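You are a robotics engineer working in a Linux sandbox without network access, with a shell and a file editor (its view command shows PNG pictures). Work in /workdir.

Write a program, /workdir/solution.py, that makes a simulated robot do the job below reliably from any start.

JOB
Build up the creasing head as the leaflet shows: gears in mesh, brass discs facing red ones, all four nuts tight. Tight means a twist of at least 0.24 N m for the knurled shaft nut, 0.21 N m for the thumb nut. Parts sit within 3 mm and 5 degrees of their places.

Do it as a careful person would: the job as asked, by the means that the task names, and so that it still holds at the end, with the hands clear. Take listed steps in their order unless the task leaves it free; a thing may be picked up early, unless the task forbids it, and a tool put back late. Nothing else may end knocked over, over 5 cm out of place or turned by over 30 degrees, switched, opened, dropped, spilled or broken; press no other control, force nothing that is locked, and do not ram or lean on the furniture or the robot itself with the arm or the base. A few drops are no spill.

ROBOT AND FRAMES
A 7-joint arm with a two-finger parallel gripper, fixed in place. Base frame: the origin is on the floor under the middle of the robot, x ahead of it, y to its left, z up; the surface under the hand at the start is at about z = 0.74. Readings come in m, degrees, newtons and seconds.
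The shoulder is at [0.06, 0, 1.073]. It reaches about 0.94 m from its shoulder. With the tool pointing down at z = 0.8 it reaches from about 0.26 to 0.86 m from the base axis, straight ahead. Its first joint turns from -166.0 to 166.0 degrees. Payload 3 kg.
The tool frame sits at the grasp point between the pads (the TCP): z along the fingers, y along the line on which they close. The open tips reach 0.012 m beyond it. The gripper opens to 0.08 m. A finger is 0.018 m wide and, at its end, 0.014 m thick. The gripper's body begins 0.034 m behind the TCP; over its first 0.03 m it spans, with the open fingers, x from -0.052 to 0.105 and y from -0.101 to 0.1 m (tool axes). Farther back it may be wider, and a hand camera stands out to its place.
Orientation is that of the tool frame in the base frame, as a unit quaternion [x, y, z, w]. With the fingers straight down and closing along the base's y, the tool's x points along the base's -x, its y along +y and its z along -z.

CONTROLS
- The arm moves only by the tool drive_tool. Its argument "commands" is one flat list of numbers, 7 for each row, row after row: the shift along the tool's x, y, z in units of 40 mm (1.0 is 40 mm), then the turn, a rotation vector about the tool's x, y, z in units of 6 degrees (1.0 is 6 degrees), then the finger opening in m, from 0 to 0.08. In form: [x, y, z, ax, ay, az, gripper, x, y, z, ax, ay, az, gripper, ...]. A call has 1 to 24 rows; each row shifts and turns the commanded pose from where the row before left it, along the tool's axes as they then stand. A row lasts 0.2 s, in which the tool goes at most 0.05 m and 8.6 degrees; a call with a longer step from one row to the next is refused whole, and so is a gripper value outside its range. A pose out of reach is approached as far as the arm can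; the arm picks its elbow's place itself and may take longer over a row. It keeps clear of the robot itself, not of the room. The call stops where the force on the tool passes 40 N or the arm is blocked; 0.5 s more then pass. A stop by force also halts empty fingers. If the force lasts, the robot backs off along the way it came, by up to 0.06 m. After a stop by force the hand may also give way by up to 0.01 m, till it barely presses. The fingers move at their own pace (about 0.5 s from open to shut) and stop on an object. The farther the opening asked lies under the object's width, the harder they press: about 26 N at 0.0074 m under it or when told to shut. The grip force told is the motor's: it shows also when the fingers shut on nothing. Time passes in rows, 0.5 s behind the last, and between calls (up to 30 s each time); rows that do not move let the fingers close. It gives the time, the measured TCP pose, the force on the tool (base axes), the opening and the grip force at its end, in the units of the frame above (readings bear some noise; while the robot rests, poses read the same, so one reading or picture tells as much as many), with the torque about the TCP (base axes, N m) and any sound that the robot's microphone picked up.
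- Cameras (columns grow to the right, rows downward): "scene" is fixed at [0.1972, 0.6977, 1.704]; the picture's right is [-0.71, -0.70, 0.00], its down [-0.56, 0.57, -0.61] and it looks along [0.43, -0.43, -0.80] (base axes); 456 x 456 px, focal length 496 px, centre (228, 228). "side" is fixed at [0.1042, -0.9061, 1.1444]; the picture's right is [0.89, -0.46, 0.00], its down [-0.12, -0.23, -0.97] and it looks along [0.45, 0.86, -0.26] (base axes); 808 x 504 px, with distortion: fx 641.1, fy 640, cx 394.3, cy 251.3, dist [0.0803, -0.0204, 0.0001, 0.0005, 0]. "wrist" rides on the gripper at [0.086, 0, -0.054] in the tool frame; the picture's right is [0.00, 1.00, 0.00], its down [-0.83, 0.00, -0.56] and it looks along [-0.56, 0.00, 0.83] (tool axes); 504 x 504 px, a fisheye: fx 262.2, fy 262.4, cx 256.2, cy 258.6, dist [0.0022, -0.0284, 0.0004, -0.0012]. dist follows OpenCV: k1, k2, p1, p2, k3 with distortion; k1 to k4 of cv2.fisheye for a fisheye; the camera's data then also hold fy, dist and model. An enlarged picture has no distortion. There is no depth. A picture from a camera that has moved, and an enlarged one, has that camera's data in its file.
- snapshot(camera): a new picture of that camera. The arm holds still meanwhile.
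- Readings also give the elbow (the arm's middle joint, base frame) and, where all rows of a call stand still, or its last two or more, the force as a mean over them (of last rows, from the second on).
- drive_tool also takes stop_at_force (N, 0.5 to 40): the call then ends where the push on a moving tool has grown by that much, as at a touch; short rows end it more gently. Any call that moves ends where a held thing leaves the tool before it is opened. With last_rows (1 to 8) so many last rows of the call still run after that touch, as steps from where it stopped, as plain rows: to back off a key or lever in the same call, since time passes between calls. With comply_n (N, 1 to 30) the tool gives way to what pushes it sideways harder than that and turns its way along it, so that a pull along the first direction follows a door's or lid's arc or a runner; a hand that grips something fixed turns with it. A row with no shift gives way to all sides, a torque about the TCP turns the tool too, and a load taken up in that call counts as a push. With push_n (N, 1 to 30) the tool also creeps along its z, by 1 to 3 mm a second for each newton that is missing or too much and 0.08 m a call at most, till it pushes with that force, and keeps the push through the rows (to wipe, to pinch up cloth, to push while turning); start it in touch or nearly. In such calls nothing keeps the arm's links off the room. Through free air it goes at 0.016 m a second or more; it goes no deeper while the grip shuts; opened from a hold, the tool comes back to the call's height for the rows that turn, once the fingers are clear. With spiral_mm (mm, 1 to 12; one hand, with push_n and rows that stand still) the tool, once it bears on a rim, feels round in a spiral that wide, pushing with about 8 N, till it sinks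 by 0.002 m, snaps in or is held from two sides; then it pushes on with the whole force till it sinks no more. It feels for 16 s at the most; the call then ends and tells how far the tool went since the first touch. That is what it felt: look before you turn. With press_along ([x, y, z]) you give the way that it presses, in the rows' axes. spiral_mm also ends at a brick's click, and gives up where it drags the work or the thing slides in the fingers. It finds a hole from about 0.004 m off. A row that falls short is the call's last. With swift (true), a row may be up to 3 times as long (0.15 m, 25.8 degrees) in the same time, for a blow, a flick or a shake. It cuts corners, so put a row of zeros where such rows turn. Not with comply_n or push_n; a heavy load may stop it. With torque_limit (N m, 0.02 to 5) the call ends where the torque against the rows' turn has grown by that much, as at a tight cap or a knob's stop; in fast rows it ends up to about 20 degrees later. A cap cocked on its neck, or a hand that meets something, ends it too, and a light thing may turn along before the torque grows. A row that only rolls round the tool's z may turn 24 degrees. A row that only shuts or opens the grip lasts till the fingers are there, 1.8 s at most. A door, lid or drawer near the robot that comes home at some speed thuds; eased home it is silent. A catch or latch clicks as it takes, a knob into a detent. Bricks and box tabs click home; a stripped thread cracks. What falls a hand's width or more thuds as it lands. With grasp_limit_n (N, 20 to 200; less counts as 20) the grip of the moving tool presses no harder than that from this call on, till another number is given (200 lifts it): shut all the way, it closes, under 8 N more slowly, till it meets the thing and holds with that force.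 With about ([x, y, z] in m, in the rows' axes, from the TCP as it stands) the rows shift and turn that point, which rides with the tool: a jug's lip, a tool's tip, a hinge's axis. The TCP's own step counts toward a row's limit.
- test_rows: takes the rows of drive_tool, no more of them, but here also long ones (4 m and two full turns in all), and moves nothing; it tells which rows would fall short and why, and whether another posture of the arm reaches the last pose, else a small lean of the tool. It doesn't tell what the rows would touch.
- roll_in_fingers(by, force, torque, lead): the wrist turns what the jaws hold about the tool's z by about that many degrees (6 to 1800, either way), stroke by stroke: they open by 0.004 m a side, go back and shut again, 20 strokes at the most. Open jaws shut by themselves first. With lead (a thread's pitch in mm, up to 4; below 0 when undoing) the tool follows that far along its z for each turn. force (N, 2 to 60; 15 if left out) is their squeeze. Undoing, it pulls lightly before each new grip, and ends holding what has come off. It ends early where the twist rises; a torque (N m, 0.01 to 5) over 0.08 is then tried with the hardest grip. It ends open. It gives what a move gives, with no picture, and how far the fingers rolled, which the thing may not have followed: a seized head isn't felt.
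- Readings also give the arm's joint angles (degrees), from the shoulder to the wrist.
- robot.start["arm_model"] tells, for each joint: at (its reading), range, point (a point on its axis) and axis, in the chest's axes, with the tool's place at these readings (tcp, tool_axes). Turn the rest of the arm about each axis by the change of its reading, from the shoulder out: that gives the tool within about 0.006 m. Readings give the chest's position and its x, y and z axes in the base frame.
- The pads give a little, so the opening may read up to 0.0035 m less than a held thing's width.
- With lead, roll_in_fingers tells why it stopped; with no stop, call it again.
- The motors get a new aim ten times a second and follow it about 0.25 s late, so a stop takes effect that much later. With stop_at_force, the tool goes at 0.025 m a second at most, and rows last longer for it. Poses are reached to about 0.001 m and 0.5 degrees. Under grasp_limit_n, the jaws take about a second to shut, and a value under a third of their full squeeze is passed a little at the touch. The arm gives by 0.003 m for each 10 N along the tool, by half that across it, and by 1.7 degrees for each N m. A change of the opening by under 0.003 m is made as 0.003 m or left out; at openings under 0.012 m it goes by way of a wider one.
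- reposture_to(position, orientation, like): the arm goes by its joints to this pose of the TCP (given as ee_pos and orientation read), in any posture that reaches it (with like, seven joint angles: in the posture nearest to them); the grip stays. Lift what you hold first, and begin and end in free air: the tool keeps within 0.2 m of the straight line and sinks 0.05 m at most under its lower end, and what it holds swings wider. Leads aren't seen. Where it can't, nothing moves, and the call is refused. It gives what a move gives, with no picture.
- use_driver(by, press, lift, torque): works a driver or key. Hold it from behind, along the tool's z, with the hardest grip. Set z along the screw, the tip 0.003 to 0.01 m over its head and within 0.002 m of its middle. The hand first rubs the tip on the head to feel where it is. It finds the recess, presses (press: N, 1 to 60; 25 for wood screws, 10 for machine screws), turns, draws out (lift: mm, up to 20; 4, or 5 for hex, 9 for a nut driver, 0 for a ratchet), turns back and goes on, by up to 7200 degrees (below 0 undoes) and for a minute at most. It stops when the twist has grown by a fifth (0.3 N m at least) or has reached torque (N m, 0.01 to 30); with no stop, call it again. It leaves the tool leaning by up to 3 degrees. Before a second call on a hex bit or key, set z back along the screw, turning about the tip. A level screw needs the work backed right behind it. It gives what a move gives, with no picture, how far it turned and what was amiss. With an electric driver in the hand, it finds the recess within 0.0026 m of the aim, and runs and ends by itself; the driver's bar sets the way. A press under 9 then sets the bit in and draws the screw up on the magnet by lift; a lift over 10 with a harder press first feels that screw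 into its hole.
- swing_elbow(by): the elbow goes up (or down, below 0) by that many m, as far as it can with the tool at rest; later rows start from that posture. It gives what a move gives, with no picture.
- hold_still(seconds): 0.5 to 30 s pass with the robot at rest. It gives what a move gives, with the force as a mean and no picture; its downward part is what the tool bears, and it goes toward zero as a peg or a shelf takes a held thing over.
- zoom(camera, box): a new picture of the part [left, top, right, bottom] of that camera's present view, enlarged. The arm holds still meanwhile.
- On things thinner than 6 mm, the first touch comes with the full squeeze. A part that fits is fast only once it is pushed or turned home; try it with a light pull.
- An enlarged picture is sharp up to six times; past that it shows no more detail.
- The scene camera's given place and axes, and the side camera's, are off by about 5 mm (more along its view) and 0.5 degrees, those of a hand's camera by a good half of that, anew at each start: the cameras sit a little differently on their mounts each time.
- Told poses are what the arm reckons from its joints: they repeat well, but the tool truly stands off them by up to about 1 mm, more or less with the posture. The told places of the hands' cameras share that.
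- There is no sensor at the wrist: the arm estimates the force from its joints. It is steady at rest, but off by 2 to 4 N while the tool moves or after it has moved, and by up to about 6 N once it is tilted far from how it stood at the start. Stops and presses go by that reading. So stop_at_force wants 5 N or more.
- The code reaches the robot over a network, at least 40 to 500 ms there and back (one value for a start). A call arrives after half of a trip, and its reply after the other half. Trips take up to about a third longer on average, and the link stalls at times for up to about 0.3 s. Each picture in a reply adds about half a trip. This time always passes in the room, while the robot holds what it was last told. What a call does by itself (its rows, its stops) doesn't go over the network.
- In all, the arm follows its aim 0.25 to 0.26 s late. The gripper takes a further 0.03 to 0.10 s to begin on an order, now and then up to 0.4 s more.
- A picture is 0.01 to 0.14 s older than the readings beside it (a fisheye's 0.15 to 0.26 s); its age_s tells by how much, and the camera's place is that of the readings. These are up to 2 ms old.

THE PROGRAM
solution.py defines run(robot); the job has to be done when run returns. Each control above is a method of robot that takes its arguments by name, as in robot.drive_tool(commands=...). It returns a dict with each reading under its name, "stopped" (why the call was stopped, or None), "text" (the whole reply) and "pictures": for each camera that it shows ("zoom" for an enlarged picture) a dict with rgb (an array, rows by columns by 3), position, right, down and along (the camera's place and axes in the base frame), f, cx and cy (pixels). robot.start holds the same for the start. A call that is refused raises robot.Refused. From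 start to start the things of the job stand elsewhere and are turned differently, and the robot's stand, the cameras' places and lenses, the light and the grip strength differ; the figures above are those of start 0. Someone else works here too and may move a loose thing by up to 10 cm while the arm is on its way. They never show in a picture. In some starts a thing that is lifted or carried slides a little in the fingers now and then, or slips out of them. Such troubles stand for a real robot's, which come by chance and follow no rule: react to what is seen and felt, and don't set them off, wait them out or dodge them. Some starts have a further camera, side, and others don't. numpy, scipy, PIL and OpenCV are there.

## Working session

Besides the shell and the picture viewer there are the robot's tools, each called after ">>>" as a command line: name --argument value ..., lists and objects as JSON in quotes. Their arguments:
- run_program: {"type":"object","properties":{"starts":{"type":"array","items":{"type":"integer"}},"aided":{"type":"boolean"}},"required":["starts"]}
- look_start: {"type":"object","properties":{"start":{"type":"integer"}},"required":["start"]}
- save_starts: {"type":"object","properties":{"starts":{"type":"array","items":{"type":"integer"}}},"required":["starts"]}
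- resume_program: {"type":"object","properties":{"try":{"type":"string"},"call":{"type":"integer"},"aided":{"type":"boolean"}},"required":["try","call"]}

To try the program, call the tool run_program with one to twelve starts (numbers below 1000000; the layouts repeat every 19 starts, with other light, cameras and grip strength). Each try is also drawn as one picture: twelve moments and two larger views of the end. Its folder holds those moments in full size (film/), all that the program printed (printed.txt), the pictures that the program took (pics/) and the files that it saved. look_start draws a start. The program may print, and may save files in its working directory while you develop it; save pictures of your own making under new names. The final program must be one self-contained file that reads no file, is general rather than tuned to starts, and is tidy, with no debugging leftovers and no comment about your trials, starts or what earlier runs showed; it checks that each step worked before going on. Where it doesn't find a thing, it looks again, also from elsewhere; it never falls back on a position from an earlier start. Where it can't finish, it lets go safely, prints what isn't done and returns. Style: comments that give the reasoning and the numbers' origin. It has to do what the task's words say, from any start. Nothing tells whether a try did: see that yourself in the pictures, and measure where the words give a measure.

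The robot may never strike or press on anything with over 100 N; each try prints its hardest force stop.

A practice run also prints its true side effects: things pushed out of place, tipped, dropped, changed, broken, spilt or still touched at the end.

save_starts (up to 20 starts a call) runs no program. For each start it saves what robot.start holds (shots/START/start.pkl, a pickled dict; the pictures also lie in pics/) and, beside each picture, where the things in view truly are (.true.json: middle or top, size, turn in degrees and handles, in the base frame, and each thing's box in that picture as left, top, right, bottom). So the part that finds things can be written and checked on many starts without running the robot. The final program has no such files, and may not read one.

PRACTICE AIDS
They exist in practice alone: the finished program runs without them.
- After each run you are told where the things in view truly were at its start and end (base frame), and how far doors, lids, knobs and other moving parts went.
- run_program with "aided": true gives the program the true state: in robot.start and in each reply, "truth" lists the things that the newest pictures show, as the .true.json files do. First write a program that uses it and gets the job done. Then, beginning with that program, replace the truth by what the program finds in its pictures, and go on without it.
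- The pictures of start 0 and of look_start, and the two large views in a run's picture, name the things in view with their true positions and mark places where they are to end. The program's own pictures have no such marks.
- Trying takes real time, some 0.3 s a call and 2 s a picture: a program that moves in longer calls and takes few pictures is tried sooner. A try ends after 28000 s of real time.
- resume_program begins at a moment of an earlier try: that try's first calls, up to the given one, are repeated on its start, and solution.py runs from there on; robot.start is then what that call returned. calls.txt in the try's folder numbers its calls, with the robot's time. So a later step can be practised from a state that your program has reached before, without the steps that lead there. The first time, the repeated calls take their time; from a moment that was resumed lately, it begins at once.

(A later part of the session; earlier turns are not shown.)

```bash
cd /workdir; cat src/i_job.py | sed -n 420,800p
```

```text
    def turn_over(self):
        """Lays the held nut on its other face. Over the table the hand cannot tilt by half a
        turn, so it stands the nut on its rim, tilts back round it, and tips it on from there.
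        It tilts in the arm's own plane, so that the elbow stays up."""
        arm, bench, kind, points = self.arm, self.bench, self.held, self.bench.obstacles()
        # The first stroke ends 11 degrees past the point from which the nut would fall back.
        back = TILTS[0] - 2
        forth = back + np.degrees(np.arctan2(kind.radius, kind.height / 2)) + 11

        def ways(spot):
            return [Grasp(arm.bearing(spot), tilt, loose(kind), lift)
                    for tilt, lift in np.linspace((back, 0), (forth, 8 * MM), 5)]

        def suits(spot):
            bench.swivel = 0.0
            return all(bench.room(way.place(spot), way.axes, way.opening, points) > 1 * MM for way in ways(spot))

        def swing(tilt, height):
            """Tilts the hand about the nut's middle, with that at a height over the table."""
            turns = [facing(grasp.yaw, between) for between in np.linspace(arm.tilt, tilt, 14)]
            self.check(arm.follow([(self.source + height * UP - axes @ middle, axes, arm.opening) for axes in turns]))

        def tip(tilt, sink):
            self.check(arm.shift(8 * MM * UP, 4 * MM))
            swing(tilt, np.hypot(kind.radius, kind.height / 2) + 4 * MM)
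            self.lower(arm.place[2] - sink, 1 * MM)
            self.let_go()

        self.set_down(suits)
        part = bench.parts[-1]
        grasp = ways(part.place)[0]
        if suits(part.place):
            self.take(part, grasp, 1 * MM)
        if not (self.held and self.grasp == grasp):
            raise Mishap(f"there is no room to turn the {kind.name} over")
        middle = (self.source + kind.height / 2 * UP - arm.place) @ arm.axes
        tip(forth, 5 * MM)
        swing(back, kind.radius)
        arm.grip(0.0)
        self.held = kind
        tip(-back, 6 * MM)
        bench.parts.append(Part(kind, self.source, 8 * MM))

    def drag(self, part, trail):
        """Draws a part along a trail with a fingertip on its top."""
        arm, bench = self.arm, self.bench
        self.dragged.append(part.kind)
        for _ in range(3):
            part = self.hover(part, trail[0][0], 0.0)
            bench.swivel, points = arm.swivel, bench.obstacles(without=part)
            poses = [(touch.place(part.place + by), touch.axes, touch.opening) for touch, by in trail]
            poses = list(takewhile(lambda pose: bench.room(*pose, points) > LEAST_ROOM, poses))
            if len(poses) > 2:
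                break
            trail = bench.drag(part)
            if not trail:
                raise Mishap(f"there is no room for a fingertip on the {part.kind.name}")
        else:
            raise Mishap(f"the fingertip finds no way to the {part.kind.name}")
        start = poses[0][0]
        self.check(arm.move(start + HOVER * UP, trail[0][0].yaw, trail[0][0].tilt))
        # The arm gives, so aiming 4.5 mm too low makes a press of about 12 N; the pad grips better than the table.
        press = -4.5 * MM * UP
        if not self.lower(start[2] + 4 * MM):
            raise Mishap(f"something is in the way over the {part.kind.name}")
        arm.shift(start + press - arm.place, 1.5 * MM)
        arm.follow([(place + press, axes, opening) for place, axes, opening in poses[1:]], stop_at_force=20)
        part.place, part.doubt = part.place + trail[len(poses) - 1][1], 8 * MM
        self.check(arm.shift(HOVER * UP, 0.02))
        self.look_round()

    def get_at(self, part, grasp, room):
        """Takes a part, or drags it to a better place. A grasp that eats into the margins is
        only made where dragging has been tried or cannot be done. Tells whether there was a way."""
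        wanted = LEAST_ROOM if part.kind in self.dragged else 0.0
        trail = None if room > wanted else self.bench.drag(part)
        if trail:
            self.drag(part, trail)
        elif grasp:
            self.take(part, grasp, room)
        return bool(trail or grasp)

    def make_room(self):
        """Brings parts into the open that the hand could hardly take once the stacks have grown."""
        bench, left = self.bench, []
        for _ in range(12):
            if self.held:
                self.set_down()
            self.find_dropped()
            bench.swivel = 0.0
            cramped = [part for part in bench.parts
                       if part not in left and bench.built_up(part).grasp(part)[1] < 1 * MM]
            if not cramped:
                return
            if not self.get_at(cramped[0], *bench.grasp(cramped[0])):
                left.append(cramped[0])

    def fetch(self, kind):
        """Ends with a part held upright. One that could only be reached askew is put down in
        the open and taken anew."""
        for _ in range(6):
            if self.held and not (self.held is kind and self.upright):
                self.set_down()
            if self.held:
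                return
            if not (self.get_at(*self.choose(kind)) or self.search_round_base(kind)):
                raise Stuck(f"the hand cannot get at the {kind.name}")
        raise Mishap(f"the {kind.name} could not be taken upright")

    def present(self, kind, seat, yaw, crooked):
        """Fetches a part and holds it over its seat. Gives the middle of its underside in the
        tool's axes, and how it is turned. More tilt than `crooked` calls for a new grasp."""
        self.fetch(kind)
        self.travel(seat, yaw)
        seen = self.inspect()
        (ahead, _, higher), (_, tilted, turned) = seen.shift, seen.turns
        if seen.share < SURE or abs(tilted) > crooked:
            self.upright = False
            raise Mishap(f"the {kind.name} has slid in the fingers")
        return np.array([-ahead - kind.height / 2 * np.sin(np.radians(tilted)), 0, DEPTH - higher]), turned

    def line_up(self, foot, offset, yaw):
        """Brings the held part's underside straight over a point, and then down to it."""
        arm, goal = self.arm, foot - facing(yaw) @ offset
        self.check(arm.move(np.array([*goal[:2], arm.place[2]]), yaw, 0.0))
        self.check(arm.shift((goal[2] - arm.place[2]) * UP, 0.02))

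    def let_go(self):
        kind, self.held, self.left_at = self.held, None, self.arm.place
        self.arm.grip(loose(kind))

    # ------------------------------------------------------------ the steps
    def thread_ring(self, kind, side, seat):
        """Threads a ring on a shaft as far as the hand can go; it slides down the rest."""
        yaw = self.base.yaw + 90
        offset, turned = self.present(kind, seat, yaw, 4.0)
        if kind is GEAR and side > 0:
            yaw += wrap(TOOTH / 2 - self.gear_turn - turned, TOOTH)
        self.line_up(self.base.at(0, side * SHAFT_Y, SHAFT_TOP + 6 * MM), offset, yaw)
        if not self.lower(max(self.table + RELEASE, seat[2] + offset[2] + 2 * MM)):
            raise Mishap(f"the {kind.name} did not go over the shaft")
        self.let_go()
        return self.behold(kind, seat)

    def put_ring(self, kind, side):
        seat = self.base.at(0, side * SHAFT_Y, self.bench.stack[side])
        seen = self.look_for_lost(kind, seat) or self.thread_ring(kind, side, seat)
        if kind is GEAR and side > 0:
            # Where teeth have landed on teeth, a roll of either gear lets the upper one drop in.
            for roll in ((-1, 26 * MM, 1), (1, 34 * MM, 1), (-1, 26 * MM, -1), (1, 34 * MM, -1)):
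                if not seated(seen):
                    self.roll_gear(*roll)
                    seen = self.behold(kind, seat)
        if not seated(seen):
            raise Stuck(f"the {kind.name} has not gone down to its seat")
        self.gear_turn = seen.turns[2]
        self.bench.stack[side] += kind.height

    def roll_gear(self, side, height, way):
        """Rolls a gear on its shaft by a tooth, with a fingertip's edge as the rack. The hand leans
        back from the shafts, and its middle stands in the gap between shaft and post."""
        arm, base, opening, stroke = self.arm, self.base, 53 * MM, 10 * MM
        edge = np.array([-9 * MM, -side * (opening / 2 + 7 * MM), TIP_LENGTH])
        points = self.bench.obstacles()
        points = points[np.linalg.norm(points - base.at(0, side * SHAFT_Y, height), axis=1) > GEAR.radius + 8 * MM]

        def place(tilt, ahead, along):
            return base.at(ahead - GEAR.radius, side * SHAFT_Y + way * along, height) - facing(base.yaw, tilt) @ edge

        def room(tilt):
            return min(self.bench.room(place(tilt, 0, along), facing(base.yaw, tilt), opening, points)
                       for along in (-stroke / 2, stroke / 2))

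        tilt = max((-24, -28, -20), key=lambda tilt: min(room(tilt), 0))
        start = place(tilt, -7 * MM, -stroke / 2)
        self.travel(start, base.yaw, tilt, opening)
        self.check(arm.shift((start[2] + HOVER - arm.place[2]) * UP, 0.02))
        self.check(self.lower(start[2]))
        self.check(arm.move(start))
        arm.shift(11 * MM * base.axes[:, 0], 1 * MM, stop_at_force=6)
        arm.shift(1 * MM * base.axes[:, 0])
        arm.shift(way * stroke * base.axes[:, 1], 1.5 * MM, stop_at_force=15)
        self.check(arm.shift(-8 * MM * base.axes[:, 0]))

    def lay_bar(self, seat):
        yaw = self.base.yaw + 90
        offset, _ = self.present(BAR, seat, yaw, 2.5)
        self.line_up(self.base.at(0, 0, STUD_TOP + 8 * MM), offset, yaw)
        self.lower(seat[2] + offset[2] - 2 * MM, 1.5 * MM)
        if self.arm.place[2] - offset[2] > seat[2] + 4 * MM:
            raise Mishap("the bar did not go over the studs")
        self.let_go()
        return self.behold(BAR, seat)

    def put_bar(self):
        seat = self.base.at(0, 0, POST_TOP)
        if not seated(self.look_for_lost(BAR, seat) or self.lay_bar(seat)):
            raise Stuck("the bar does not lie on the posts")
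        self.bench.bridged = True

    def stroke_start(self, thread, side):
        """A nut's seat, and the yaw at which each stroke begins. On a shaft, the palm has to swing
        between the posts; on a stud only the last joint's range counts."""
        seat = self.base.at(0, side * thread.y, thread.seat)
        return seat, (self.base.yaw + 90 if thread is ON_SHAFT else self.arm.bearing(seat) + 45) + thread.swing

    def start_nut(self, thread, side):
        """Sets a nut on its thread and turns it in till a light pull no longer lifts it."""
        arm, sweep = self.arm, 2 * thread.swing
        seat, first = self.stroke_start(thread, side)
        if self.look_for_lost(thread.nut, seat):
            return
        offset, _ = self.present(thread.nut, seat, first, 2.5)
        start = self.table + thread.start + offset[2]
        # The camera is least sure along its line of sight, so that is the way to try other places.
        for nudge in (0, 1.3 * MM, -2.6 * MM):
            offset[0] += nudge
            self.line_up(seat + (thread.tip - thread.seat + 5 * MM) * UP, offset, first)
            if self.lower(start + 4 * MM, 2.5 * MM):
                self.lower(start - 4 * MM, 1 * MM)
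            if arm.place[2] < start + 2.5 * MM:
                break
            self.check(arm.shift((self.table + thread.tip + offset[2] + 5 * MM - arm.place[2]) * UP, 0.01))
        else:
            raise Mishap(f"the {thread.nut.name} did not go over the tip")
        touch = arm.place[2] - offset[2]
        feed = thread.pitch * sweep / 360
        poses = []
        for share in np.linspace(0, 1, int(sweep / 8) + 2):
            axes = facing(first - share * sweep)
            poses.append((np.array([*seat[:2], touch - 1.5 * MM - share * feed]) - axes @ offset, axes, 0.0))
        self.check(arm.follow(poses))
        low = arm.reading["ee_pos"][2]
        arm.shift(4 * MM * UP, 1.1 * MM)
        arm.rest()
        risen = arm.reading["ee_pos"][2] - low
        arm.shift(-2.5 * MM * UP)
        self.check()
        if risen > 1.5 * MM:
            # A nut takes the thread one way up only. Its faces look alike, and a fall can swap them.
            self.turn_over()
            raise Mishap(f"the thread did not take the {thread.nut.name}, so it has been turned over")
        self.let_go()
        self.underside = low - offset[2]

    def wind_back(self, seat, first):
        """Brings the open fingers round the nut at the start of a stroke."""
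        arm = self.arm
        self.check(arm.roll(arm.yaw - first))
        self.check(arm.move(np.array([*seat[:2], max(self.underside, seat[2]) + DEPTH]), first, 0.0))

    def run_down(self, thread, seat, first):
        """Turns the nut stroke by stroke till the twist rises near its seat; farther up, a rise is
        only the reading's noise. Gives up 3 mm after it should have got there."""
        arm = self.arm
        while self.underside > seat[2] - 3 * MM:
            self.wind_back(seat, first)
            arm.grip(0.0)
            free = arm.roll(2 * thread.swing, torque_limit=0.3)
            arm.grip(loose(thread.nut))
            self.underside -= thread.pitch * thread.swing / 180
            if not free and self.underside < seat[2] + 1.5 * MM:
                return

    def tighten(self, thread):
        """Turns on by 90 degrees, and gives the twist that the nut has stood. One reading is unsure
        by about 0.1 N m, so this is the best mean of three, less what the open hand reads. Even that
        only counts if the nut has come to a stand: the pads then ride over its knurl, which opens
        them by 0.5 to 1 mm every 30 degrees. Round a nut that turns along, the opening reads the same."""
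        arm = self.arm

        def feel(steps):
            readings = []
            for _ in range(steps):
                arm.roll(3)
                readings.append((arm.twist, arm.width))
            return np.array(readings).T

        slack = [arm.twist, *feel(1)[0]]
        arm.grip(0.0)
        twists, widths = feel(30)
        arm.grip(loose(thread.nut))
        slack += [arm.twist, *feel(2)[0]]
        stands = np.maximum(np.diff(widths), 0).sum() > 0.45 * MM
        return np.convolve(twists, np.ones(3) / 3, "valid").max() - np.mean(slack) if stands else 0.0

    def screw_nut(self, thread, side):
        """Runs a started nut down and tightens it, till it is both seen at its seat and felt tight.
        Each round turns it by 90 degrees at least, so twelve of them make up for a stop 3 mm too soon."""
        arm, nut = self.arm, thread.nut
        seat, first = self.stroke_start(thread, side)
        seen = self.behold(nut, seat) if distance(arm.place, seat) > 40 * MM else None
        for _ in range(12):
            if seen:
                self.underside = seen.place[2]
                self.travel(seat, first, opening=loose(nut))
                self.check(self.lower(max(self.underside, seat[2]) + DEPTH))
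            self.run_down(thread, seat, first)
            self.wind_back(seat, first)
            twist = self.tighten(thread)
            seen = self.behold(nut, seat)
            if seated(seen) and twist > thread.twist + 0.02:
                return
        raise Stuck(f"the {nut.name} does not get tight")

    def steps(self):
        """The steps in the leaflet's order: what each is called, and the call that does it."""
        sides = {-1: "by the red label", 1: "by the yellow label"}

        def nuts(thread):
            return [(f"{verb} the {thread.nut.name} {sides[side]}", action, thread, side)
                    for side in sides for verb, action in (("start", self.start_nut), ("tighten", self.screw_nut))]

        rings = [(f"put a {kind.name} on the shaft {sides[side]}", self.put_ring, kind, side)
                 for layer in LAYERS for side, kind in zip(sides, layer)]
        return ([("find the parts", self.survey), ("make room", self.make_room)] + rings
                + nuts(ON_SHAFT) + [("lay the bridge bar on", self.put_bar)] + nuts(ON_STUD))

    def attempt(self, action, *arguments):
        """Does a step. After a mishap the hand goes up, has a look, and begins the step anew."""
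        if not self.dropped:
            self.left_at = None
        for _ in range(10):
            try:
                return action(*arguments)
            except Mishap as mishap:
                print(f"Trying again: {mishap}.")
            with suppress(Mishap):
                self.rise()
            if not self.held:
                self.arm.grip(OPEN)
                if not self.dropped:
                    self.look_round()
        raise Stuck("too many attempts went wrong")

    def withdraw(self):
        """Puts down what is still held, and takes the hand up and away from the work."""
        if self.bench:
            for _ in range(3):
                with suppress(Mishap, Stuck):
                    if self.held:
                        self.set_down()
            with suppress(Mishap):
                self.travel(self.base.at(-0.18, 0, 0), self.base.yaw, height=0.3)


def run(robot):
    job = Job(robot)
    steps = job.steps()
    try:
        while steps:
            job.attempt(*steps[0][1:])
            steps.pop(0)
        print("The creasing head is built up, and its four nuts are tight.")
    except (Stuck, robot.Refused) as reason:
        print(f"Stopped: {reason}. Not done: " + "; ".join(step[0] for step in steps) + ".")
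    with suppress(robot.Refused):
        job.withdraw()
```

>>> run_program --starts '[145,146,147,148,149,150,151,152,153,154,155,156]' --aided false

```text
start 145: the program ran to its end; ended at 1581 s after 995 calls; force stops 0; side effects: none; picture: runs/045_start145/film.png
truly, at the start (base frame, m): drive gear middle [0.76, 0.364, 0.746], turned -88.0 degrees; short blue spacer middle [0.568, -0.082, 0.746], turned -54.0 degrees; brass creasing disc middle [0.387, 0.539, 0.747], turned 119.0 degrees; long yellow spacer middle [0.891, 0.014, 0.754], turned 132.0 degrees; brass creasing disc middle [0.507, 0.489, 0.747], turned -107.0 degrees; medium green spacer middle [0.684, -0.01, 0.75], turned -76.0 degrees; brass creasing disc middle [0.568, 0.243, 0.747], turned -111.0 degrees; drive gear middle [0.77, 0.237, 0.746], turned 67.0 degrees; short blue spacer middle [0.776, -0.003, 0.746], turned -168.0 degrees; red grooved disc middle [0.366, -0.142, 0.747], turned -62.0 degrees; long yellow spacer middle [0.781, 0.136, 0.754], turned 47.0 degrees; red grooved disc middle [0.685, -0.131, 0.747], turned -141.0 degrees; medium green spacer middle [0.509, 0.354, 0.75], turned -73.0 degrees; red grooved disc middle [0.816, -0.189, 0.747], turned 2.0 degrees; bridge bar middle [0.495, 0.073, 0.746], turned 43.0 degrees; knurled shaft nut middle [0.595, -0.32, 0.747], turned -139.0 degrees
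truly, at the end (base frame, m): drive gear middle [0.66, 0.125, 0.766], turned -95.0 degrees; short blue spacer middle [0.66, 0.125, 0.778], turned -56.0 degrees; brass creasing disc middle [0.66, 0.175, 0.867], turned 107.0 degrees; long yellow spacer middle [0.66, 0.125, 0.812], turned 121.0 degrees; brass creasing disc middle [0.66, 0.175, 0.833], turned -110.0 degrees; medium green spacer middle [0.66, 0.125, 0.85], turned -87.0 degrees; brass creasing disc middle [0.66, 0.175, 0.791], turned -48.0 degrees; drive gear middle [0.66, 0.175, 0.766], turned 47.0 degrees; short blue spacer middle [0.66, 0.175, 0.778], turned -171.0 degrees; red grooved disc middle [0.66, 0.125, 0.833], turned -68.0 degrees; long yellow spacer middle [0.66, 0.175, 0.812], turned 38.0 degrees; red grooved disc middle [0.66, 0.125, 0.791], turned -141.0 degrees; medium green spacer middle [0.66, 0.175, 0.85], turned -80.0 degrees; red grooved disc middle [0.66, 0.125, 0.867], turned -12.0 degrees; bridge bar middle [0.66, 0.149, 0.905], turned 90.0 degrees; knurled shaft nut middle [0.66, 0.175, 0.881], turned -113.0 degrees
Trying again: the drive gear slipped out of the fingers.
Trying again: the brass disc slipped out of the fingers.
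Trying again: the shaft nut slipped out of the fingers.
The creasing head is built up, and its four nuts are tight.

start 146: the program ran to its end; ended at 1491 s after 999 calls; force stops 0; side effects: none; picture: runs/045_start146/film.png
truly, at the start (base frame, m): drive gear middle [0.415, 0.547, 0.746], turned -10.0 degrees; short blue spacer middle [0.488, -0.074, 0.746], turned -151.0 degrees; brass creasing disc middle [0.43, 0.078, 0.747], turned 150.0 degrees; long yellow spacer middle [0.892, 0.087, 0.754], turned -156.0 degrees; brass creasing disc middle [0.57, 0.467, 0.747], turned 79.0 degrees; medium green spacer middle [0.36, -0.189, 0.75], turned 13.0 degrees; brass creasing disc middle [0.528, 0.372, 0.747], turned 55.0 degrees; drive gear middle [0.715, 0.336, 0.746], turned -77.0 degrees; short blue spacer middle [0.777, 0.11, 0.746], turned 173.0 degrees; red grooved disc middle [0.801, 0.027, 0.747], turned 88.0 degrees; long yellow spacer middle [0.621, 0.321, 0.754], turned 148.0 degrees; red grooved disc middle [0.632, -0.05, 0.747], turned 117.0 degrees; medium green spacer middle [0.789, 0.468, 0.75], turned -2.0 degrees; red grooved disc middle [0.816, -0.116, 0.747], turned -178.0 degrees; bridge bar middle [0.544, 0.102, 0.746], turned -86.0 degrees; knurled shaft nut middle [0.712, -0.013, 0.747], turned -140.0 degrees
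truly, at the end (base frame, m): drive gear middle [0.66, 0.125, 0.766], turned -6.0 degrees; short blue spacer middle [0.66, 0.125, 0.778], turned -152.0 degrees; brass creasing disc middle [0.66, 0.175, 0.791], turned 138.0 degrees; long yellow spacer middle [0.66, 0.175, 0.812], turned -123.0 degrees; brass creasing disc middle [0.66, 0.175, 0.867], turned 67.0 degrees; medium green spacer middle [0.66, 0.125, 0.85], turned 10.0 degrees; brass creasing disc middle [0.66, 0.175, 0.833], turned 42.0 degrees; drive gear middle [0.66, 0.175, 0.766], turned -77.0 degrees; short blue spacer middle [0.66, 0.175, 0.778], turned 170.0 degrees; red grooved disc middle [0.66, 0.125, 0.833], turned 49.0 degrees; long yellow spacer middle [0.66, 0.125, 0.812], turned 142.0 degrees; red grooved disc middle [0.66, 0.125, 0.791], turned 118.0 degrees; medium green spacer middle [0.66, 0.175, 0.85], turned -12.0 degrees; red grooved disc middle [0.66, 0.125, 0.867], turned 177.0 degrees; bridge bar middle [0.66, 0.149, 0.905], turned -90.0 degrees; knurled shaft nut middle [0.66, 0.175, 0.881], turned -116.0 degrees
Trying again: the drive gear slipped out of the fingers.
Trying again: the long yellow spacer slipped out of the fingers.
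Trying again: the arm's way was not free.
Trying again: the red disc slipped out of the fingers.
Trying again: the bridge bar slipped out of the fingers.
Trying again: the bridge bar slipped out of the fingers.
The creasing head is built up, and its four nuts are tight.

start 147: the program ran to its end; ended at 1420 s after 916 calls; force stops 0; side effects: none; picture: runs/045_start147/film.png
truly, at the start (base frame, m): drive gear middle [0.585, 0.331, 0.746], turned 103.0 degrees; short blue spacer middle [0.428, -0.017, 0.746], turned -178.0 degrees; brass creasing disc middle [0.751, 0.093, 0.747], turned -128.0 degrees; long yellow spacer middle [0.9, -0.163, 0.754], turned 28.0 degrees; brass creasing disc middle [0.752, 0.386, 0.747], turned 116.0 degrees; medium green spacer middle [0.586, -0.194, 0.75], turned 49.0 degrees; brass creasing disc middle [0.608, 0.486, 0.747], turned -155.0 degrees; drive gear middle [0.44, 0.436, 0.746], turned -172.0 degrees; short blue spacer middle [0.53, -0.271, 0.746], turned 63.0 degrees; red grooved disc middle [0.755, -0.254, 0.747], turned 179.0 degrees; long yellow spacer middle [0.774, 0.482, 0.754], turned 80.0 degrees; red grooved disc middle [0.387, 0.119, 0.747], turned -115.0 degrees; medium green spacer middle [0.663, 0.351, 0.75], turned -100.0 degrees; red grooved disc middle [0.427, -0.102, 0.747], turned 71.0 degrees; bridge bar middle [0.419, 0.314, 0.746], turned 13.0 degrees; knurled shaft nut middle [0.549, 0.094, 0.747], turned -94.0 degrees
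truly, at the end (base frame, m): drive gear middle [0.66, 0.125, 0.766], turned 104.0 degrees; short blue spacer middle [0.66, 0.125, 0.778], turned -180.0 degrees; brass creasing disc middle [0.66, 0.175, 0.867], turned -112.0 degrees; long yellow spacer middle [0.66, 0.175, 0.812], turned 9.0 degrees; brass creasing disc middle [0.66, 0.175, 0.791], turned 113.0 degrees; medium green spacer middle [0.66, 0.125, 0.85], turned 42.0 degrees; brass creasing disc middle [0.66, 0.175, 0.833], turned -165.0 degrees; drive gear middle [0.66, 0.175, 0.766], turned -169.0 degrees; short blue spacer middle [0.66, 0.175, 0.778], turned 55.0 degrees; red grooved disc middle [0.66, 0.125, 0.867], turned 171.0 degrees; long yellow spacer middle [0.66, 0.125, 0.812], turned 50.0 degrees; red grooved disc middle [0.66, 0.125, 0.791], turned -116.0 degrees; medium green spacer middle [0.66, 0.175, 0.85], turned -107.0 degrees; red grooved disc middle [0.66, 0.125, 0.833], turned 64.0 degrees; bridge bar middle [0.66, 0.151, 0.905], turned 90.0 degrees; knurled shaft nut middle [0.66, 0.125, 0.881], turned -26.0 degrees
Trying again: the medium green spacer slipped out of the fingers.
Trying again: the brass disc slipped out of the fingers.
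Trying again: the shaft nut slipped out of the fingers.
The creasing head is built up, and its four nuts are tight.

start 148: the program ran to its end; ended at 1642 s after 979 calls; force stops 0; side effects: none; picture: runs/045_start148/film.png
truly, at the start (base frame, m): drive gear middle [0.672, 0.377, 0.746], turned 104.0 degrees; short blue spacer middle [0.55, -0.161, 0.746], turned -67.0 degrees; brass creasing disc middle [0.67, 0.219, 0.747], turned 115.0 degrees; long yellow spacer middle [0.652, -0.176, 0.754], turned 13.0 degrees; brass creasing disc middle [0.577, 0.357, 0.747], turned -157.0 degrees; medium green spacer middle [0.786, -0.175, 0.75], turned 141.0 degrees; brass creasing disc middle [0.612, 0.461, 0.747], turned -88.0 degrees; drive gear middle [0.368, 0.222, 0.746], turned -124.0 degrees; short blue spacer middle [0.737, 0.124, 0.746], turned -164.0 degrees; red grooved disc middle [0.743, 0.06, 0.747], turned 99.0 degrees; long yellow spacer middle [0.446, -0.047, 0.754], turned -44.0 degrees; red grooved disc middle [0.808, -0.085, 0.747], turned 28.0 degrees; medium green spacer middle [0.77, 0.456, 0.75], turned -23.0 degrees; red grooved disc middle [0.415, -0.172, 0.747], turned 73.0 degrees; bridge bar middle [0.545, 0.089, 0.746], turned -85.0 degrees; knurled shaft nut middle [0.77, -0.261, 0.747], turned 53.0 degrees
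truly, at the end (base frame, m): drive gear middle [0.66, 0.075, 0.766], turned 102.0 degrees; short blue spacer middle [0.66, 0.025, 0.778], turned -84.0 degrees; brass creasing disc middle [0.66, 0.075, 0.791], turned 88.0 degrees; long yellow spacer middle [0.66, 0.075, 0.812], turned 6.0 degrees; brass creasing disc middle [0.66, 0.075, 0.833], turned -169.0 degrees; medium green spacer middle [0.66, 0.025, 0.85], turned 57.0 degrees; brass creasing disc middle [0.66, 0.075, 0.867], turned -99.0 degrees; drive gear middle [0.66, 0.025, 0.766], turned -131.0 degrees; short blue spacer middle [0.66, 0.075, 0.778], turned -169.0 degrees; red grooved disc middle [0.66, 0.025, 0.867], turned 89.0 degrees; long yellow spacer middle [0.66, 0.024, 0.812], turned -58.0 degrees; red grooved disc middle [0.66, 0.025, 0.833], turned 21.0 degrees; medium green spacer middle [0.66, 0.075, 0.85], turned -32.0 degrees; red grooved disc middle [0.66, 0.025, 0.791], turned 71.0 degrees; bridge bar middle [0.66, 0.05, 0.905], turned -90.0 degrees; knurled shaft nut middle [0.66, 0.075, 0.881], turned 72.0 degrees
Trying again: the drive gear slipped out of the fingers.
Trying again: the drive gear slipped out of the fingers.
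Trying again: the fingers did not get round the short blue spacer.
Trying again: the medium green spacer slipped out of the fingers.
The creasing head is built up, and its four nuts are tight.

start 149: the program ran to its end; ended at 1478 s after 1009 calls; force stops 0; side effects: none; picture: runs/045_start149/film.png
truly, at the start (base frame, m): drive gear middle [0.551, 0.502, 0.746], turned -93.0 degrees; short blue spacer middle [0.449, -0.132, 0.746], turned 130.0 degrees; brass creasing disc middle [0.524, 0.304, 0.747], turned -93.0 degrees; long yellow spacer middle [0.54, -0.017, 0.754], turned 103.0 degrees; brass creasing disc middle [0.739, 0.187, 0.747], turned -6.0 degrees; medium green spacer middle [0.515, -0.291, 0.75], turned 57.0 degrees; brass creasing disc middle [0.417, 0.46, 0.747], turned 58.0 degrees; drive gear middle [0.665, 0.321, 0.746], turned -50.0 degrees; short blue spacer middle [0.681, -0.141, 0.746], turned 5.0 degrees; red grooved disc middle [0.628, -0.218, 0.747], turned 174.0 degrees; long yellow spacer middle [0.732, 0.062, 0.754], turned -17.0 degrees; red grooved disc middle [0.696, -0.064, 0.747], turned 50.0 degrees; medium green spacer middle [0.719, 0.41, 0.75], turned -8.0 degrees; red grooved disc middle [0.559, -0.084, 0.747], turned 26.0 degrees; bridge bar middle [0.437, 0.096, 0.746], turned 167.0 degrees; knurled shaft nut middle [0.757, -0.216, 0.747], turned -21.0 degrees
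truly, at the end (base frame, m): drive gear middle [0.66, 0.125, 0.766], turned -99.0 degrees; short blue spacer middle [0.66, 0.125, 0.778], turned 139.0 degrees; brass creasing disc middle [0.66, 0.175, 0.833], turned -96.0 degrees; long yellow spacer middle [0.66, 0.125, 0.812], turned 98.0 degrees; brass creasing disc middle [0.66, 0.175, 0.791], turned -8.0 degrees; medium green spacer middle [0.66, 0.175, 0.85], turned 122.0 degrees; brass creasing disc middle [0.66, 0.175, 0.867], turned 52.0 degrees; drive gear middle [0.66, 0.175, 0.766], turned -38.0 degrees; short blue spacer middle [0.66, 0.175, 0.778], turned 8.0 degrees; red grooved disc middle [0.66, 0.125, 0.833], turned 159.0 degrees; long yellow spacer middle [0.66, 0.175, 0.812], turned -19.0 degrees; red grooved disc middle [0.66, 0.125, 0.867], turned 42.0 degrees; medium green spacer middle [0.66, 0.125, 0.85], turned -17.0 degrees; red grooved disc middle [0.66, 0.125, 0.791], turned 22.0 degrees; bridge bar middle [0.66, 0.149, 0.905], turned -90.0 degrees; knurled shaft nut middle [0.66, 0.125, 0.881], turned 5.0 degrees
Trying again: the drive gear is no longer where it was seen.
Trying again: the red disc slipped out of the fingers.
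Trying again: the medium green spacer slipped out of the fingers.
Trying again: the brass disc slipped out of the fingers.
Trying again: the shaft nut is no longer where it was seen.
Trying again: the bridge bar slipped out of the fingers.
Trying again: the thumb nut slipped out of the fingers.
The creasing head is built up, and its four nuts are tight.

start 150: the program ran to its end; ended at 1417 s after 993 calls; force stops 0; side effects: none; picture: runs/045_start150/film.png
truly, at the start (base frame, m): drive gear middle [0.628, 0.231, 0.746], turned 79.0 degrees; short blue spacer middle [0.79, -0.389, 0.746], turned -149.0 degrees; brass creasing disc middle [0.478, 0.046, 0.747], turned 53.0 degrees; long yellow spacer middle [0.595, -0.321, 0.754], turned 15.0 degrees; brass creasing disc middle [0.538, 0.3, 0.747], turned 35.0 degrees; medium green spacer middle [0.893, -0.226, 0.75], turned 119.0 degrees; brass creasing disc middle [0.576, 0.099, 0.747], turned 136.0 degrees; drive gear middle [0.67, 0.107, 0.746], turned -82.0 degrees; short blue spacer middle [0.494, -0.232, 0.746], turned 90.0 degrees; red grooved disc middle [0.721, -0.506, 0.747], turned 86.0 degrees; long yellow spacer middle [0.743, 0.22, 0.754], turned 159.0 degrees; red grooved disc middle [0.638, -0.461, 0.747], turned 138.0 degrees; medium green spacer middle [0.629, 0.296, 0.75], turned -166.0 degrees; red grooved disc middle [0.705, -0.292, 0.747], turned -133.0 degrees; bridge bar middle [0.572, -0.075, 0.746], turned 85.0 degrees; knurled shaft nut middle [0.645, -0.378, 0.747], turned 174.0 degrees
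truly, at the end (base frame, m): drive gear middle [0.66, -0.125, 0.766], turned 82.0 degrees; short blue spacer middle [0.66, -0.125, 0.778], turned -142.0 degrees; brass creasing disc middle [0.66, -0.125, 0.791], turned 48.0 degrees; long yellow spacer middle [0.66, -0.175, 0.812], turned -10.0 degrees; brass creasing disc middle [0.66, -0.125, 0.867], turned 23.0 degrees; medium green spacer middle [0.66, -0.125, 0.85], turned 95.0 degrees; brass creasing disc middle [0.66, -0.125, 0.833], turned 131.0 degrees; drive gear middle [0.66, -0.175, 0.766], turned -72.0 degrees; short blue spacer middle [0.66, -0.176, 0.778], turned 154.0 degrees; red grooved disc middle [0.66, -0.175, 0.833], turned 77.0 degrees; long yellow spacer middle [0.66, -0.125, 0.812], turned 158.0 degrees; red grooved disc middle [0.66, -0.175, 0.791], turned 128.0 degrees; medium green spacer middle [0.66, -0.175, 0.85], turned -170.0 degrees; red grooved disc middle [0.66, -0.175, 0.867], turned -140.0 degrees; bridge bar middle [0.66, -0.15, 0.905], turned 90.0 degrees; knurled shaft nut middle [0.66, -0.175, 0.881], turned -175.0 degrees
Trying again: the short blue spacer is no longer where it was seen.
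The creasing head is built up, and its four nuts are tight.

start 151: the program ran to its end; ended at 1844 s after 922 calls; force stops 0; side effects: none; picture: runs/045_start151/film.png
truly, at the start (base frame, m): drive gear middle [0.326, -0.273, 0.746], turned 130.0 degrees; short blue spacer middle [0.095, -0.81, 0.746], turned 128.0 degrees; brass creasing disc middle [0.429, -0.455, 0.747], turned -6.0 degrees; long yellow spacer middle [0.501, -0.639, 0.754], turned 40.0 degrees; brass creasing disc middle [0.816, -0.338, 0.747], turned -111.0 degrees; medium green spacer middle [0.168, -0.495, 0.75], turned 37.0 degrees; brass creasing disc middle [0.61, -0.428, 0.747], turned 47.0 degrees; drive gear middle [0.604, -0.273, 0.746], turned 84.0 degrees; short blue spacer middle [0.543, -0.587, 0.746], turned 85.0 degrees; red grooved disc middle [0.273, -0.676, 0.747], turned -90.0 degrees; long yellow spacer middle [0.565, -0.341, 0.754], turned 135.0 degrees; red grooved disc middle [0.16, -0.75, 0.747], turned -82.0 degrees; medium green spacer middle [0.579, -0.498, 0.75], turned -15.0 degrees; red grooved disc middle [0.08, -0.578, 0.747], turned -99.0 degrees; bridge bar middle [0.231, -0.468, 0.746], turned -48.0 degrees; knurled shaft nut middle [0.504, -0.711, 0.747], turned 63.0 degrees
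truly, at the end (base frame, m): drive gear middle [0.414, -0.59, 0.766], turned 130.0 degrees; short blue spacer middle [0.414, -0.591, 0.778], turned 125.0 degrees; brass creasing disc middle [0.449, -0.555, 0.791], turned 60.0 degrees; long yellow spacer middle [0.449, -0.555, 0.812], turned 45.0 degrees; brass creasing disc middle [0.449, -0.555, 0.867], turned -105.0 degrees; medium green spacer middle [0.449, -0.555, 0.85], turned 32.0 degrees; brass creasing disc middle [0.449, -0.555, 0.833], turned 42.0 degrees; drive gear middle [0.449, -0.555, 0.766], turned 75.0 degrees; short blue spacer middle [0.449, -0.555, 0.778], turned 83.0 degrees; red grooved disc middle [0.413, -0.59, 0.791], turned -99.0 degrees; long yellow spacer middle [0.414, -0.59, 0.812], turned 135.0 degrees; red grooved disc middle [0.414, -0.59, 0.833], turned -89.0 degrees; medium green spacer middle [0.414, -0.591, 0.85], turned -22.0 degrees; red grooved disc middle [0.414, -0.59, 0.867], turned -109.0 degrees; bridge bar middle [0.432, -0.573, 0.905], turned 45.0 degrees; knurled shaft nut middle [0.414, -0.59, 0.881], turned 93.0 degrees
The creasing head is built up, and its four nuts are tight.

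start 152: the program ran to its end; ended at 1539 s after 892 calls; force stops 0; side effects: none; picture: runs/045_start152/film.png
truly, at the start (base frame, m): drive gear middle [0.447, 0.356, 0.746], turned 47.0 degrees; short blue spacer middle [0.628, -0.256, 0.746], turned -30.0 degrees; brass creasing disc middle [0.493, 0.491, 0.747], turned -161.0 degrees; long yellow spacer middle [0.598, -0.153, 0.754], turned -48.0 degrees; brass creasing disc middle [0.633, 0.392, 0.747], turned -79.0 degrees; medium green spacer middle [0.56, -0.229, 0.75], turned -115.0 degrees; brass creasing disc middle [0.645, 0.288, 0.747], turned 107.0 degrees; drive gear middle [0.584, 0.173, 0.746], turned 38.0 degrees; short blue spacer middle [0.793, -0.018, 0.746], turned -140.0 degrees; red grooved disc middle [0.737, 0.089, 0.747], turned -109.0 degrees; long yellow spacer middle [0.685, -0.099, 0.754], turned 12.0 degrees; red grooved disc middle [0.873, 0.054, 0.747], turned -152.0 degrees; medium green spacer middle [0.734, 0.386, 0.75], turned -113.0 degrees; red grooved disc middle [0.843, -0.097, 0.747], turned 29.0 degrees; bridge bar middle [0.471, 0.045, 0.746], turned -4.0 degrees; knurled shaft nut middle [0.81, -0.331, 0.747], turned 18.0 degrees
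truly, at the end (base frame, m): drive gear middle [0.66, 0.075, 0.766], turned 40.0 degrees; short blue spacer middle [0.66, 0.025, 0.778], turned -39.0 degrees; brass creasing disc middle [0.66, 0.075, 0.867], turned -170.0 degrees; long yellow spacer middle [0.66, 0.025, 0.812], turned -56.0 degrees; brass creasing disc middle [0.66, 0.075, 0.833], turned -83.0 degrees; medium green spacer middle [0.66, 0.024, 0.85], turned -103.0 degrees; brass creasing disc middle [0.66, 0.075, 0.791], turned 107.0 degrees; drive gear middle [0.66, 0.025, 0.766], turned 21.0 degrees; short blue spacer middle [0.66, 0.075, 0.778], turned -146.0 degrees; red grooved disc middle [0.66, 0.025, 0.867], turned -117.0 degrees; long yellow spacer middle [0.66, 0.075, 0.812], turned 8.0 degrees; red grooved disc middle [0.66, 0.025, 0.833], turned -158.0 degrees; medium green spacer middle [0.66, 0.075, 0.85], turned -107.0 degrees; red grooved disc middle [0.66, 0.025, 0.791], turned 20.0 degrees; bridge bar middle [0.66, 0.049, 0.905], turned 90.0 degrees; knurled shaft nut middle [0.66, 0.075, 0.881], turned 46.0 degrees
Trying again: the brass disc slipped out of the fingers.
Trying again: the brass disc slipped out of the fingers.
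The creasing head is built up, and its four nuts are tight.

start 153: the program ran to its end; ended at 1557 s after 904 calls; force stops 0; side effects: none; picture: runs/045_start153/film.png
truly, at the start (base frame, m): drive gear middle [0.739, 0.246, 0.746], turned 169.0 degrees; short blue spacer middle [0.683, -0.176, 0.746], turned -97.0 degrees; brass creasing disc middle [0.784, 0.119, 0.747], turned -132.0 degrees; long yellow spacer middle [0.841, -0.032, 0.754], turned -84.0 degrees; brass creasing disc middle [0.575, 0.298, 0.747], turned -147.0 degrees; medium green spacer middle [0.809, 0.044, 0.75], turned 171.0 degrees; brass creasing disc middle [0.614, 0.128, 0.747], turned -146.0 degrees; drive gear middle [0.51, 0.154, 0.746], turned -99.0 degrees; short blue spacer middle [0.799, -0.19, 0.746], turned 101.0 degrees; red grooved disc middle [0.863, -0.226, 0.747], turned -85.0 degrees; long yellow spacer middle [0.543, 0.465, 0.754], turned -124.0 degrees; red grooved disc middle [0.459, -0.287, 0.747], turned -21.0 degrees; medium green spacer middle [0.741, 0.38, 0.75], turned 135.0 degrees; red grooved disc middle [0.571, -0.076, 0.747], turned 51.0 degrees; bridge bar middle [0.488, 0.036, 0.746], turned -173.0 degrees; knurled shaft nut middle [0.401, -0.133, 0.747], turned -40.0 degrees
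truly, at the end (base frame, m): drive gear middle [0.71, 0.025, 0.766], turned 162.0 degrees; short blue spacer middle [0.71, -0.025, 0.778], turned -110.0 degrees; brass creasing disc middle [0.71, 0.025, 0.867], turned -141.0 degrees; long yellow spacer middle [0.71, -0.025, 0.812], turned -59.0 degrees; brass creasing disc middle [0.71, 0.025, 0.833], turned -142.0 degrees; medium green spacer middle [0.71, 0.025, 0.85], turned 163.0 degrees; brass creasing disc middle [0.71, 0.025, 0.791], turned -159.0 degrees; drive gear middle [0.71, -0.026, 0.766], turned -101.0 degrees; short blue spacer middle [0.71, 0.025, 0.778], turned 101.0 degrees; red grooved disc middle [0.71, -0.025, 0.867], turned -80.0 degrees; long yellow spacer middle [0.71, 0.025, 0.812], turned -131.0 degrees; red grooved disc middle [0.71, -0.026, 0.833], turned -24.0 degrees; medium green spacer middle [0.71, -0.025, 0.85], turned 128.0 degrees; red grooved disc middle [0.71, -0.025, 0.791], turned 50.0 degrees; bridge bar middle [0.71, -0.001, 0.905], turned -90.0 degrees; knurled shaft nut middle [0.71, -0.025, 0.881], turned -27.0 degrees
Trying again: the shaft nut is no longer where it was seen.
Trying again: the shaft nut is no longer where it was seen.
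Trying again: the thumb nut did not go over the tip.
The creasing head is built up, and its four nuts are tight.

start 154: the program ran to its end; ended at 1535 s after 921 calls; force stops 0; side effects: none; picture: runs/045_start154/film.png
truly, at the start (base frame, m): drive gear middle [0.453, 0.247, 0.746], turned -174.0 degrees; short blue spacer middle [0.819, -0.321, 0.746], turned 29.0 degrees; brass creasing disc middle [0.753, -0.176, 0.747], turned 118.0 degrees; long yellow spacer middle [0.582, -0.234, 0.754], turned 172.0 degrees; brass creasing disc middle [0.642, 0.121, 0.747], turned 115.0 degrees; medium green spacer middle [0.741, -0.533, 0.75], turned 77.0 degrees; brass creasing disc middle [0.385, 0.154, 0.747], turned -23.0 degrees; drive gear middle [0.502, -0.031, 0.746], turned 147.0 degrees; short blue spacer middle [0.456, -0.291, 0.746], turned -96.0 degrees; red grooved disc middle [0.551, -0.336, 0.747], turned -133.0 degrees; long yellow spacer middle [0.779, -0.009, 0.754], turned 35.0 degrees; red grooved disc middle [0.662, -0.51, 0.747], turned 125.0 degrees; medium green spacer middle [0.559, 0.134, 0.75], turned -85.0 degrees; red grooved disc middle [0.41, -0.629, 0.747], turned 157.0 degrees; bridge bar middle [0.442, -0.175, 0.746], turned -27.0 degrees; knurled shaft nut middle [0.845, -0.243, 0.747], turned 174.0 degrees
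truly, at the end (base frame, m): drive gear middle [0.66, -0.175, 0.766], turned 179.0 degrees; short blue spacer middle [0.66, -0.175, 0.778], turned 18.0 degrees; brass creasing disc middle [0.66, -0.175, 0.867], turned 108.0 degrees; long yellow spacer middle [0.66, -0.175, 0.812], turned 161.0 degrees; brass creasing disc middle [0.66, -0.175, 0.791], turned 114.0 degrees; medium green spacer middle [0.66, -0.175, 0.85], turned 66.0 degrees; brass creasing disc middle [0.66, -0.175, 0.833], turned -24.0 degrees; drive gear middle [0.66, -0.225, 0.766], turned 115.0 degrees; short blue spacer middle [0.659, -0.225, 0.778], turned -99.0 degrees; red grooved disc middle [0.66, -0.225, 0.791], turned -137.0 degrees; long yellow spacer middle [0.66, -0.225, 0.812], turned 11.0 degrees; red grooved disc middle [0.66, -0.225, 0.833], turned 127.0 degrees; medium green spacer middle [0.66, -0.225, 0.85], turned -88.0 degrees; red grooved disc middle [0.66, -0.225, 0.867], turned 151.0 degrees; bridge bar middle [0.659, -0.2, 0.905], turned 90.0 degrees; knurled shaft nut middle [0.66, -0.175, 0.881], turned 178.0 degrees
Trying again: the drive gear is no longer where it was seen.
The creasing head is built up, and its four nuts are tight.

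start 155: the program ran to its end; ended at 1362 s after 918 calls; force stops 1, the hardest at 40 N; side effects: none; picture: runs/045_start155/film.png
truly, at the start (base frame, m): drive gear middle [0.538, 0.327, 0.746], turned -125.0 degrees; short blue spacer middle [0.867, -0.227, 0.746], turned 5.0 degrees; brass creasing disc middle [0.711, 0.327, 0.747], turned -129.0 degrees; long yellow spacer middle [0.594, -0.087, 0.754], turned 65.0 degrees; brass creasing disc middle [0.552, 0.226, 0.747], turned -8.0 degrees; medium green spacer middle [0.623, -0.303, 0.75], turned -132.0 degrees; brass creasing disc middle [0.502, 0.547, 0.747], turned 66.0 degrees; drive gear middle [0.545, 0.462, 0.746], turned 26.0 degrees; short blue spacer middle [0.551, 0.136, 0.746], turned 34.0 degrees; red grooved disc middle [0.56, 0.057, 0.747], turned -174.0 degrees; long yellow spacer middle [0.746, 0.072, 0.754], turned -163.0 degrees; red grooved disc middle [0.839, 0.078, 0.747], turned -73.0 degrees; medium green spacer middle [0.646, 0.596, 0.75], turned -78.0 degrees; red grooved disc middle [0.416, -0.116, 0.747], turned -6.0 degrees; bridge bar middle [0.451, 0.037, 0.746], turned 79.0 degrees; knurled shaft nut middle [0.657, -0.17, 0.747], turned 110.0 degrees
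truly, at the end (base frame, m): drive gear middle [0.66, 0.125, 0.766], turned -126.0 degrees; short blue spacer middle [0.66, 0.175, 0.778], turned -35.0 degrees; brass creasing disc middle [0.66, 0.175, 0.867], turned -140.0 degrees; long yellow spacer middle [0.66, 0.125, 0.812], turned 56.0 degrees; brass creasing disc middle [0.66, 0.175, 0.791], turned -49.0 degrees; medium green spacer middle [0.66, 0.125, 0.85], turned -141.0 degrees; brass creasing disc middle [0.66, 0.175, 0.833], turned 67.0 degrees; drive gear middle [0.66, 0.175, 0.766], turned 26.0 degrees; short blue spacer middle [0.66, 0.125, 0.778], turned 76.0 degrees; red grooved disc middle [0.66, 0.125, 0.791], turned -147.0 degrees; long yellow spacer middle [0.66, 0.175, 0.812], turned -167.0 degrees; red grooved disc middle [0.66, 0.125, 0.833], turned -108.0 degrees; medium green spacer middle [0.66, 0.175, 0.85], turned -79.0 degrees; red grooved disc middle [0.66, 0.125, 0.867], turned -13.0 degrees; bridge bar middle [0.66, 0.15, 0.905], turned 90.0 degrees; knurled shaft nut middle [0.66, 0.125, 0.881], turned 121.0 degrees
Trying again: the drive gear slipped out of the fingers.
Trying again: the red disc is no longer where it was seen.
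Trying again: the medium green spacer slipped out of the fingers.
The creasing head is built up, and its four nuts are tight.

start 156: the program ran to its end; ended at 1394 s after 950 calls; force stops 0; side effects: none; picture: runs/045_start156/film.png
truly, at the start (base frame, m): drive gear middle [0.521, 0.319, 0.746], turned -94.0 degrees; short blue spacer middle [0.54, -0.305, 0.746], turned -95.0 degrees; brass creasing disc middle [0.64, 0.444, 0.747], turned 157.0 degrees; long yellow spacer middle [0.593, 0.055, 0.754], turned -169.0 degrees; brass creasing disc middle [0.722, 0.29, 0.747], turned 168.0 degrees; medium green spacer middle [0.387, -0.347, 0.75], turned 96.0 degrees; brass creasing disc middle [0.61, 0.322, 0.747], turned -121.0 degrees; drive gear middle [0.379, 0.326, 0.746], turned -79.0 degrees; short blue spacer middle [0.777, -0.069, 0.746], turned 10.0 degrees; red grooved disc middle [0.821, -0.247, 0.747], turned 96.0 degrees; long yellow spacer middle [0.751, 0.367, 0.754], turned 4.0 degrees; red grooved disc middle [0.398, -0.217, 0.747], turned 56.0 degrees; medium green spacer middle [0.712, 0.476, 0.75], turned -108.0 degrees; red grooved disc middle [0.687, -0.304, 0.747], turned -81.0 degrees; bridge bar middle [0.521, 0.064, 0.746], turned 97.0 degrees; knurled shaft nut middle [0.728, -0.003, 0.747], turned 171.0 degrees
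truly, at the end (base frame, m): drive gear middle [0.66, 0.025, 0.766], turned -95.0 degrees; short blue spacer middle [0.66, 0.025, 0.778], turned -113.0 degrees; brass creasing disc middle [0.66, 0.075, 0.867], turned 149.0 degrees; long yellow spacer middle [0.66, 0.075, 0.812], turned -175.0 degrees; brass creasing disc middle [0.66, 0.075, 0.833], turned 163.0 degrees; medium green spacer middle [0.66, 0.025, 0.85], turned 90.0 degrees; brass creasing disc middle [0.66, 0.075, 0.791], turned -121.0 degrees; drive gear middle [0.66, 0.075, 0.766], turned -77.0 degrees; short blue spacer middle [0.66, 0.075, 0.778], turned 26.0 degrees; red grooved disc middle [0.66, 0.025, 0.867], turned 90.0 degrees; long yellow spacer middle [0.66, 0.025, 0.812], turned 39.0 degrees; red grooved disc middle [0.66, 0.025, 0.791], turned 46.0 degrees; medium green spacer middle [0.66, 0.075, 0.85], turned -115.0 degrees; red grooved disc middle [0.66, 0.025, 0.833], turned -82.0 degrees; bridge bar middle [0.66, 0.049, 0.905], turned -90.0 degrees; knurled shaft nut middle [0.66, 0.075, 0.881], turned -162.0 degrees
Trying again: the drive gear is no longer where it was seen.
The creasing head is built up, and its four nuts are tight.
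```

```bash
cd /workdir; ls runs/045_start155 runs/045_start155/film; head -5 runs/045_start155/calls.txt | cut -c1-400; grep -n -i "force" runs/045_start155/calls.txt | grep -v stop_at_force | cut -c1-400 | head; cat mont.py | head -30
```

```text
runs/045_start155:
calls.txt
film
film.png
pics
printed.txt
solution.py

runs/045_start155/film:
00_0s.png
01_57s.png
02_107s.png
03_149s.png
04_213s.png
05_336s.png
06_461s.png
07_703s.png
08_822s.png
09_961s.png
10_1183s.png
11_1362s.png
1 2.0 s drive_tool
2 2.4 s snapshot
3 4.4 s drive_tool
4 4.7 s snapshot
5 7.3 s drive_tool
import cv2, numpy as np, sys
def mont(files, out, cols=3, scale=1.0, labels=None):
    ims=[cv2.imread(f) if isinstance(f,str) else f for f in files]
    ims=[cv2.resize(i,None,fx=scale,fy=scale,interpolation=cv2.INTER_CUBIC if scale>1 else cv2.INTER_AREA) for i in ims]
    h=max(i.shape[0] for i in ims); w=max(i.shape[1] for i in ims)
    rows=(len(ims)+cols-1)//cols
    o=np.zeros((rows*h,cols*w,3),np.uint8)
    for k,i in enumerate(ims):
        r,c=divmod(k,cols); o[r*h:r*h+i.shape[0],c*w:c*w+i.shape[1]]=i
        if labels: cv2.putText(o,str(labels[k]),(c*w+3,r*h+16),0,0.5,(0,255,255),1)
    cv2.imwrite(out,o)
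if __name__=='__main__':
    mont(sys.argv[4:],sys.argv[1],int(sys.argv[2]),float(sys.argv[3]),[f.split('/')[-1][:-4] for f in sys.argv[4:]])
```

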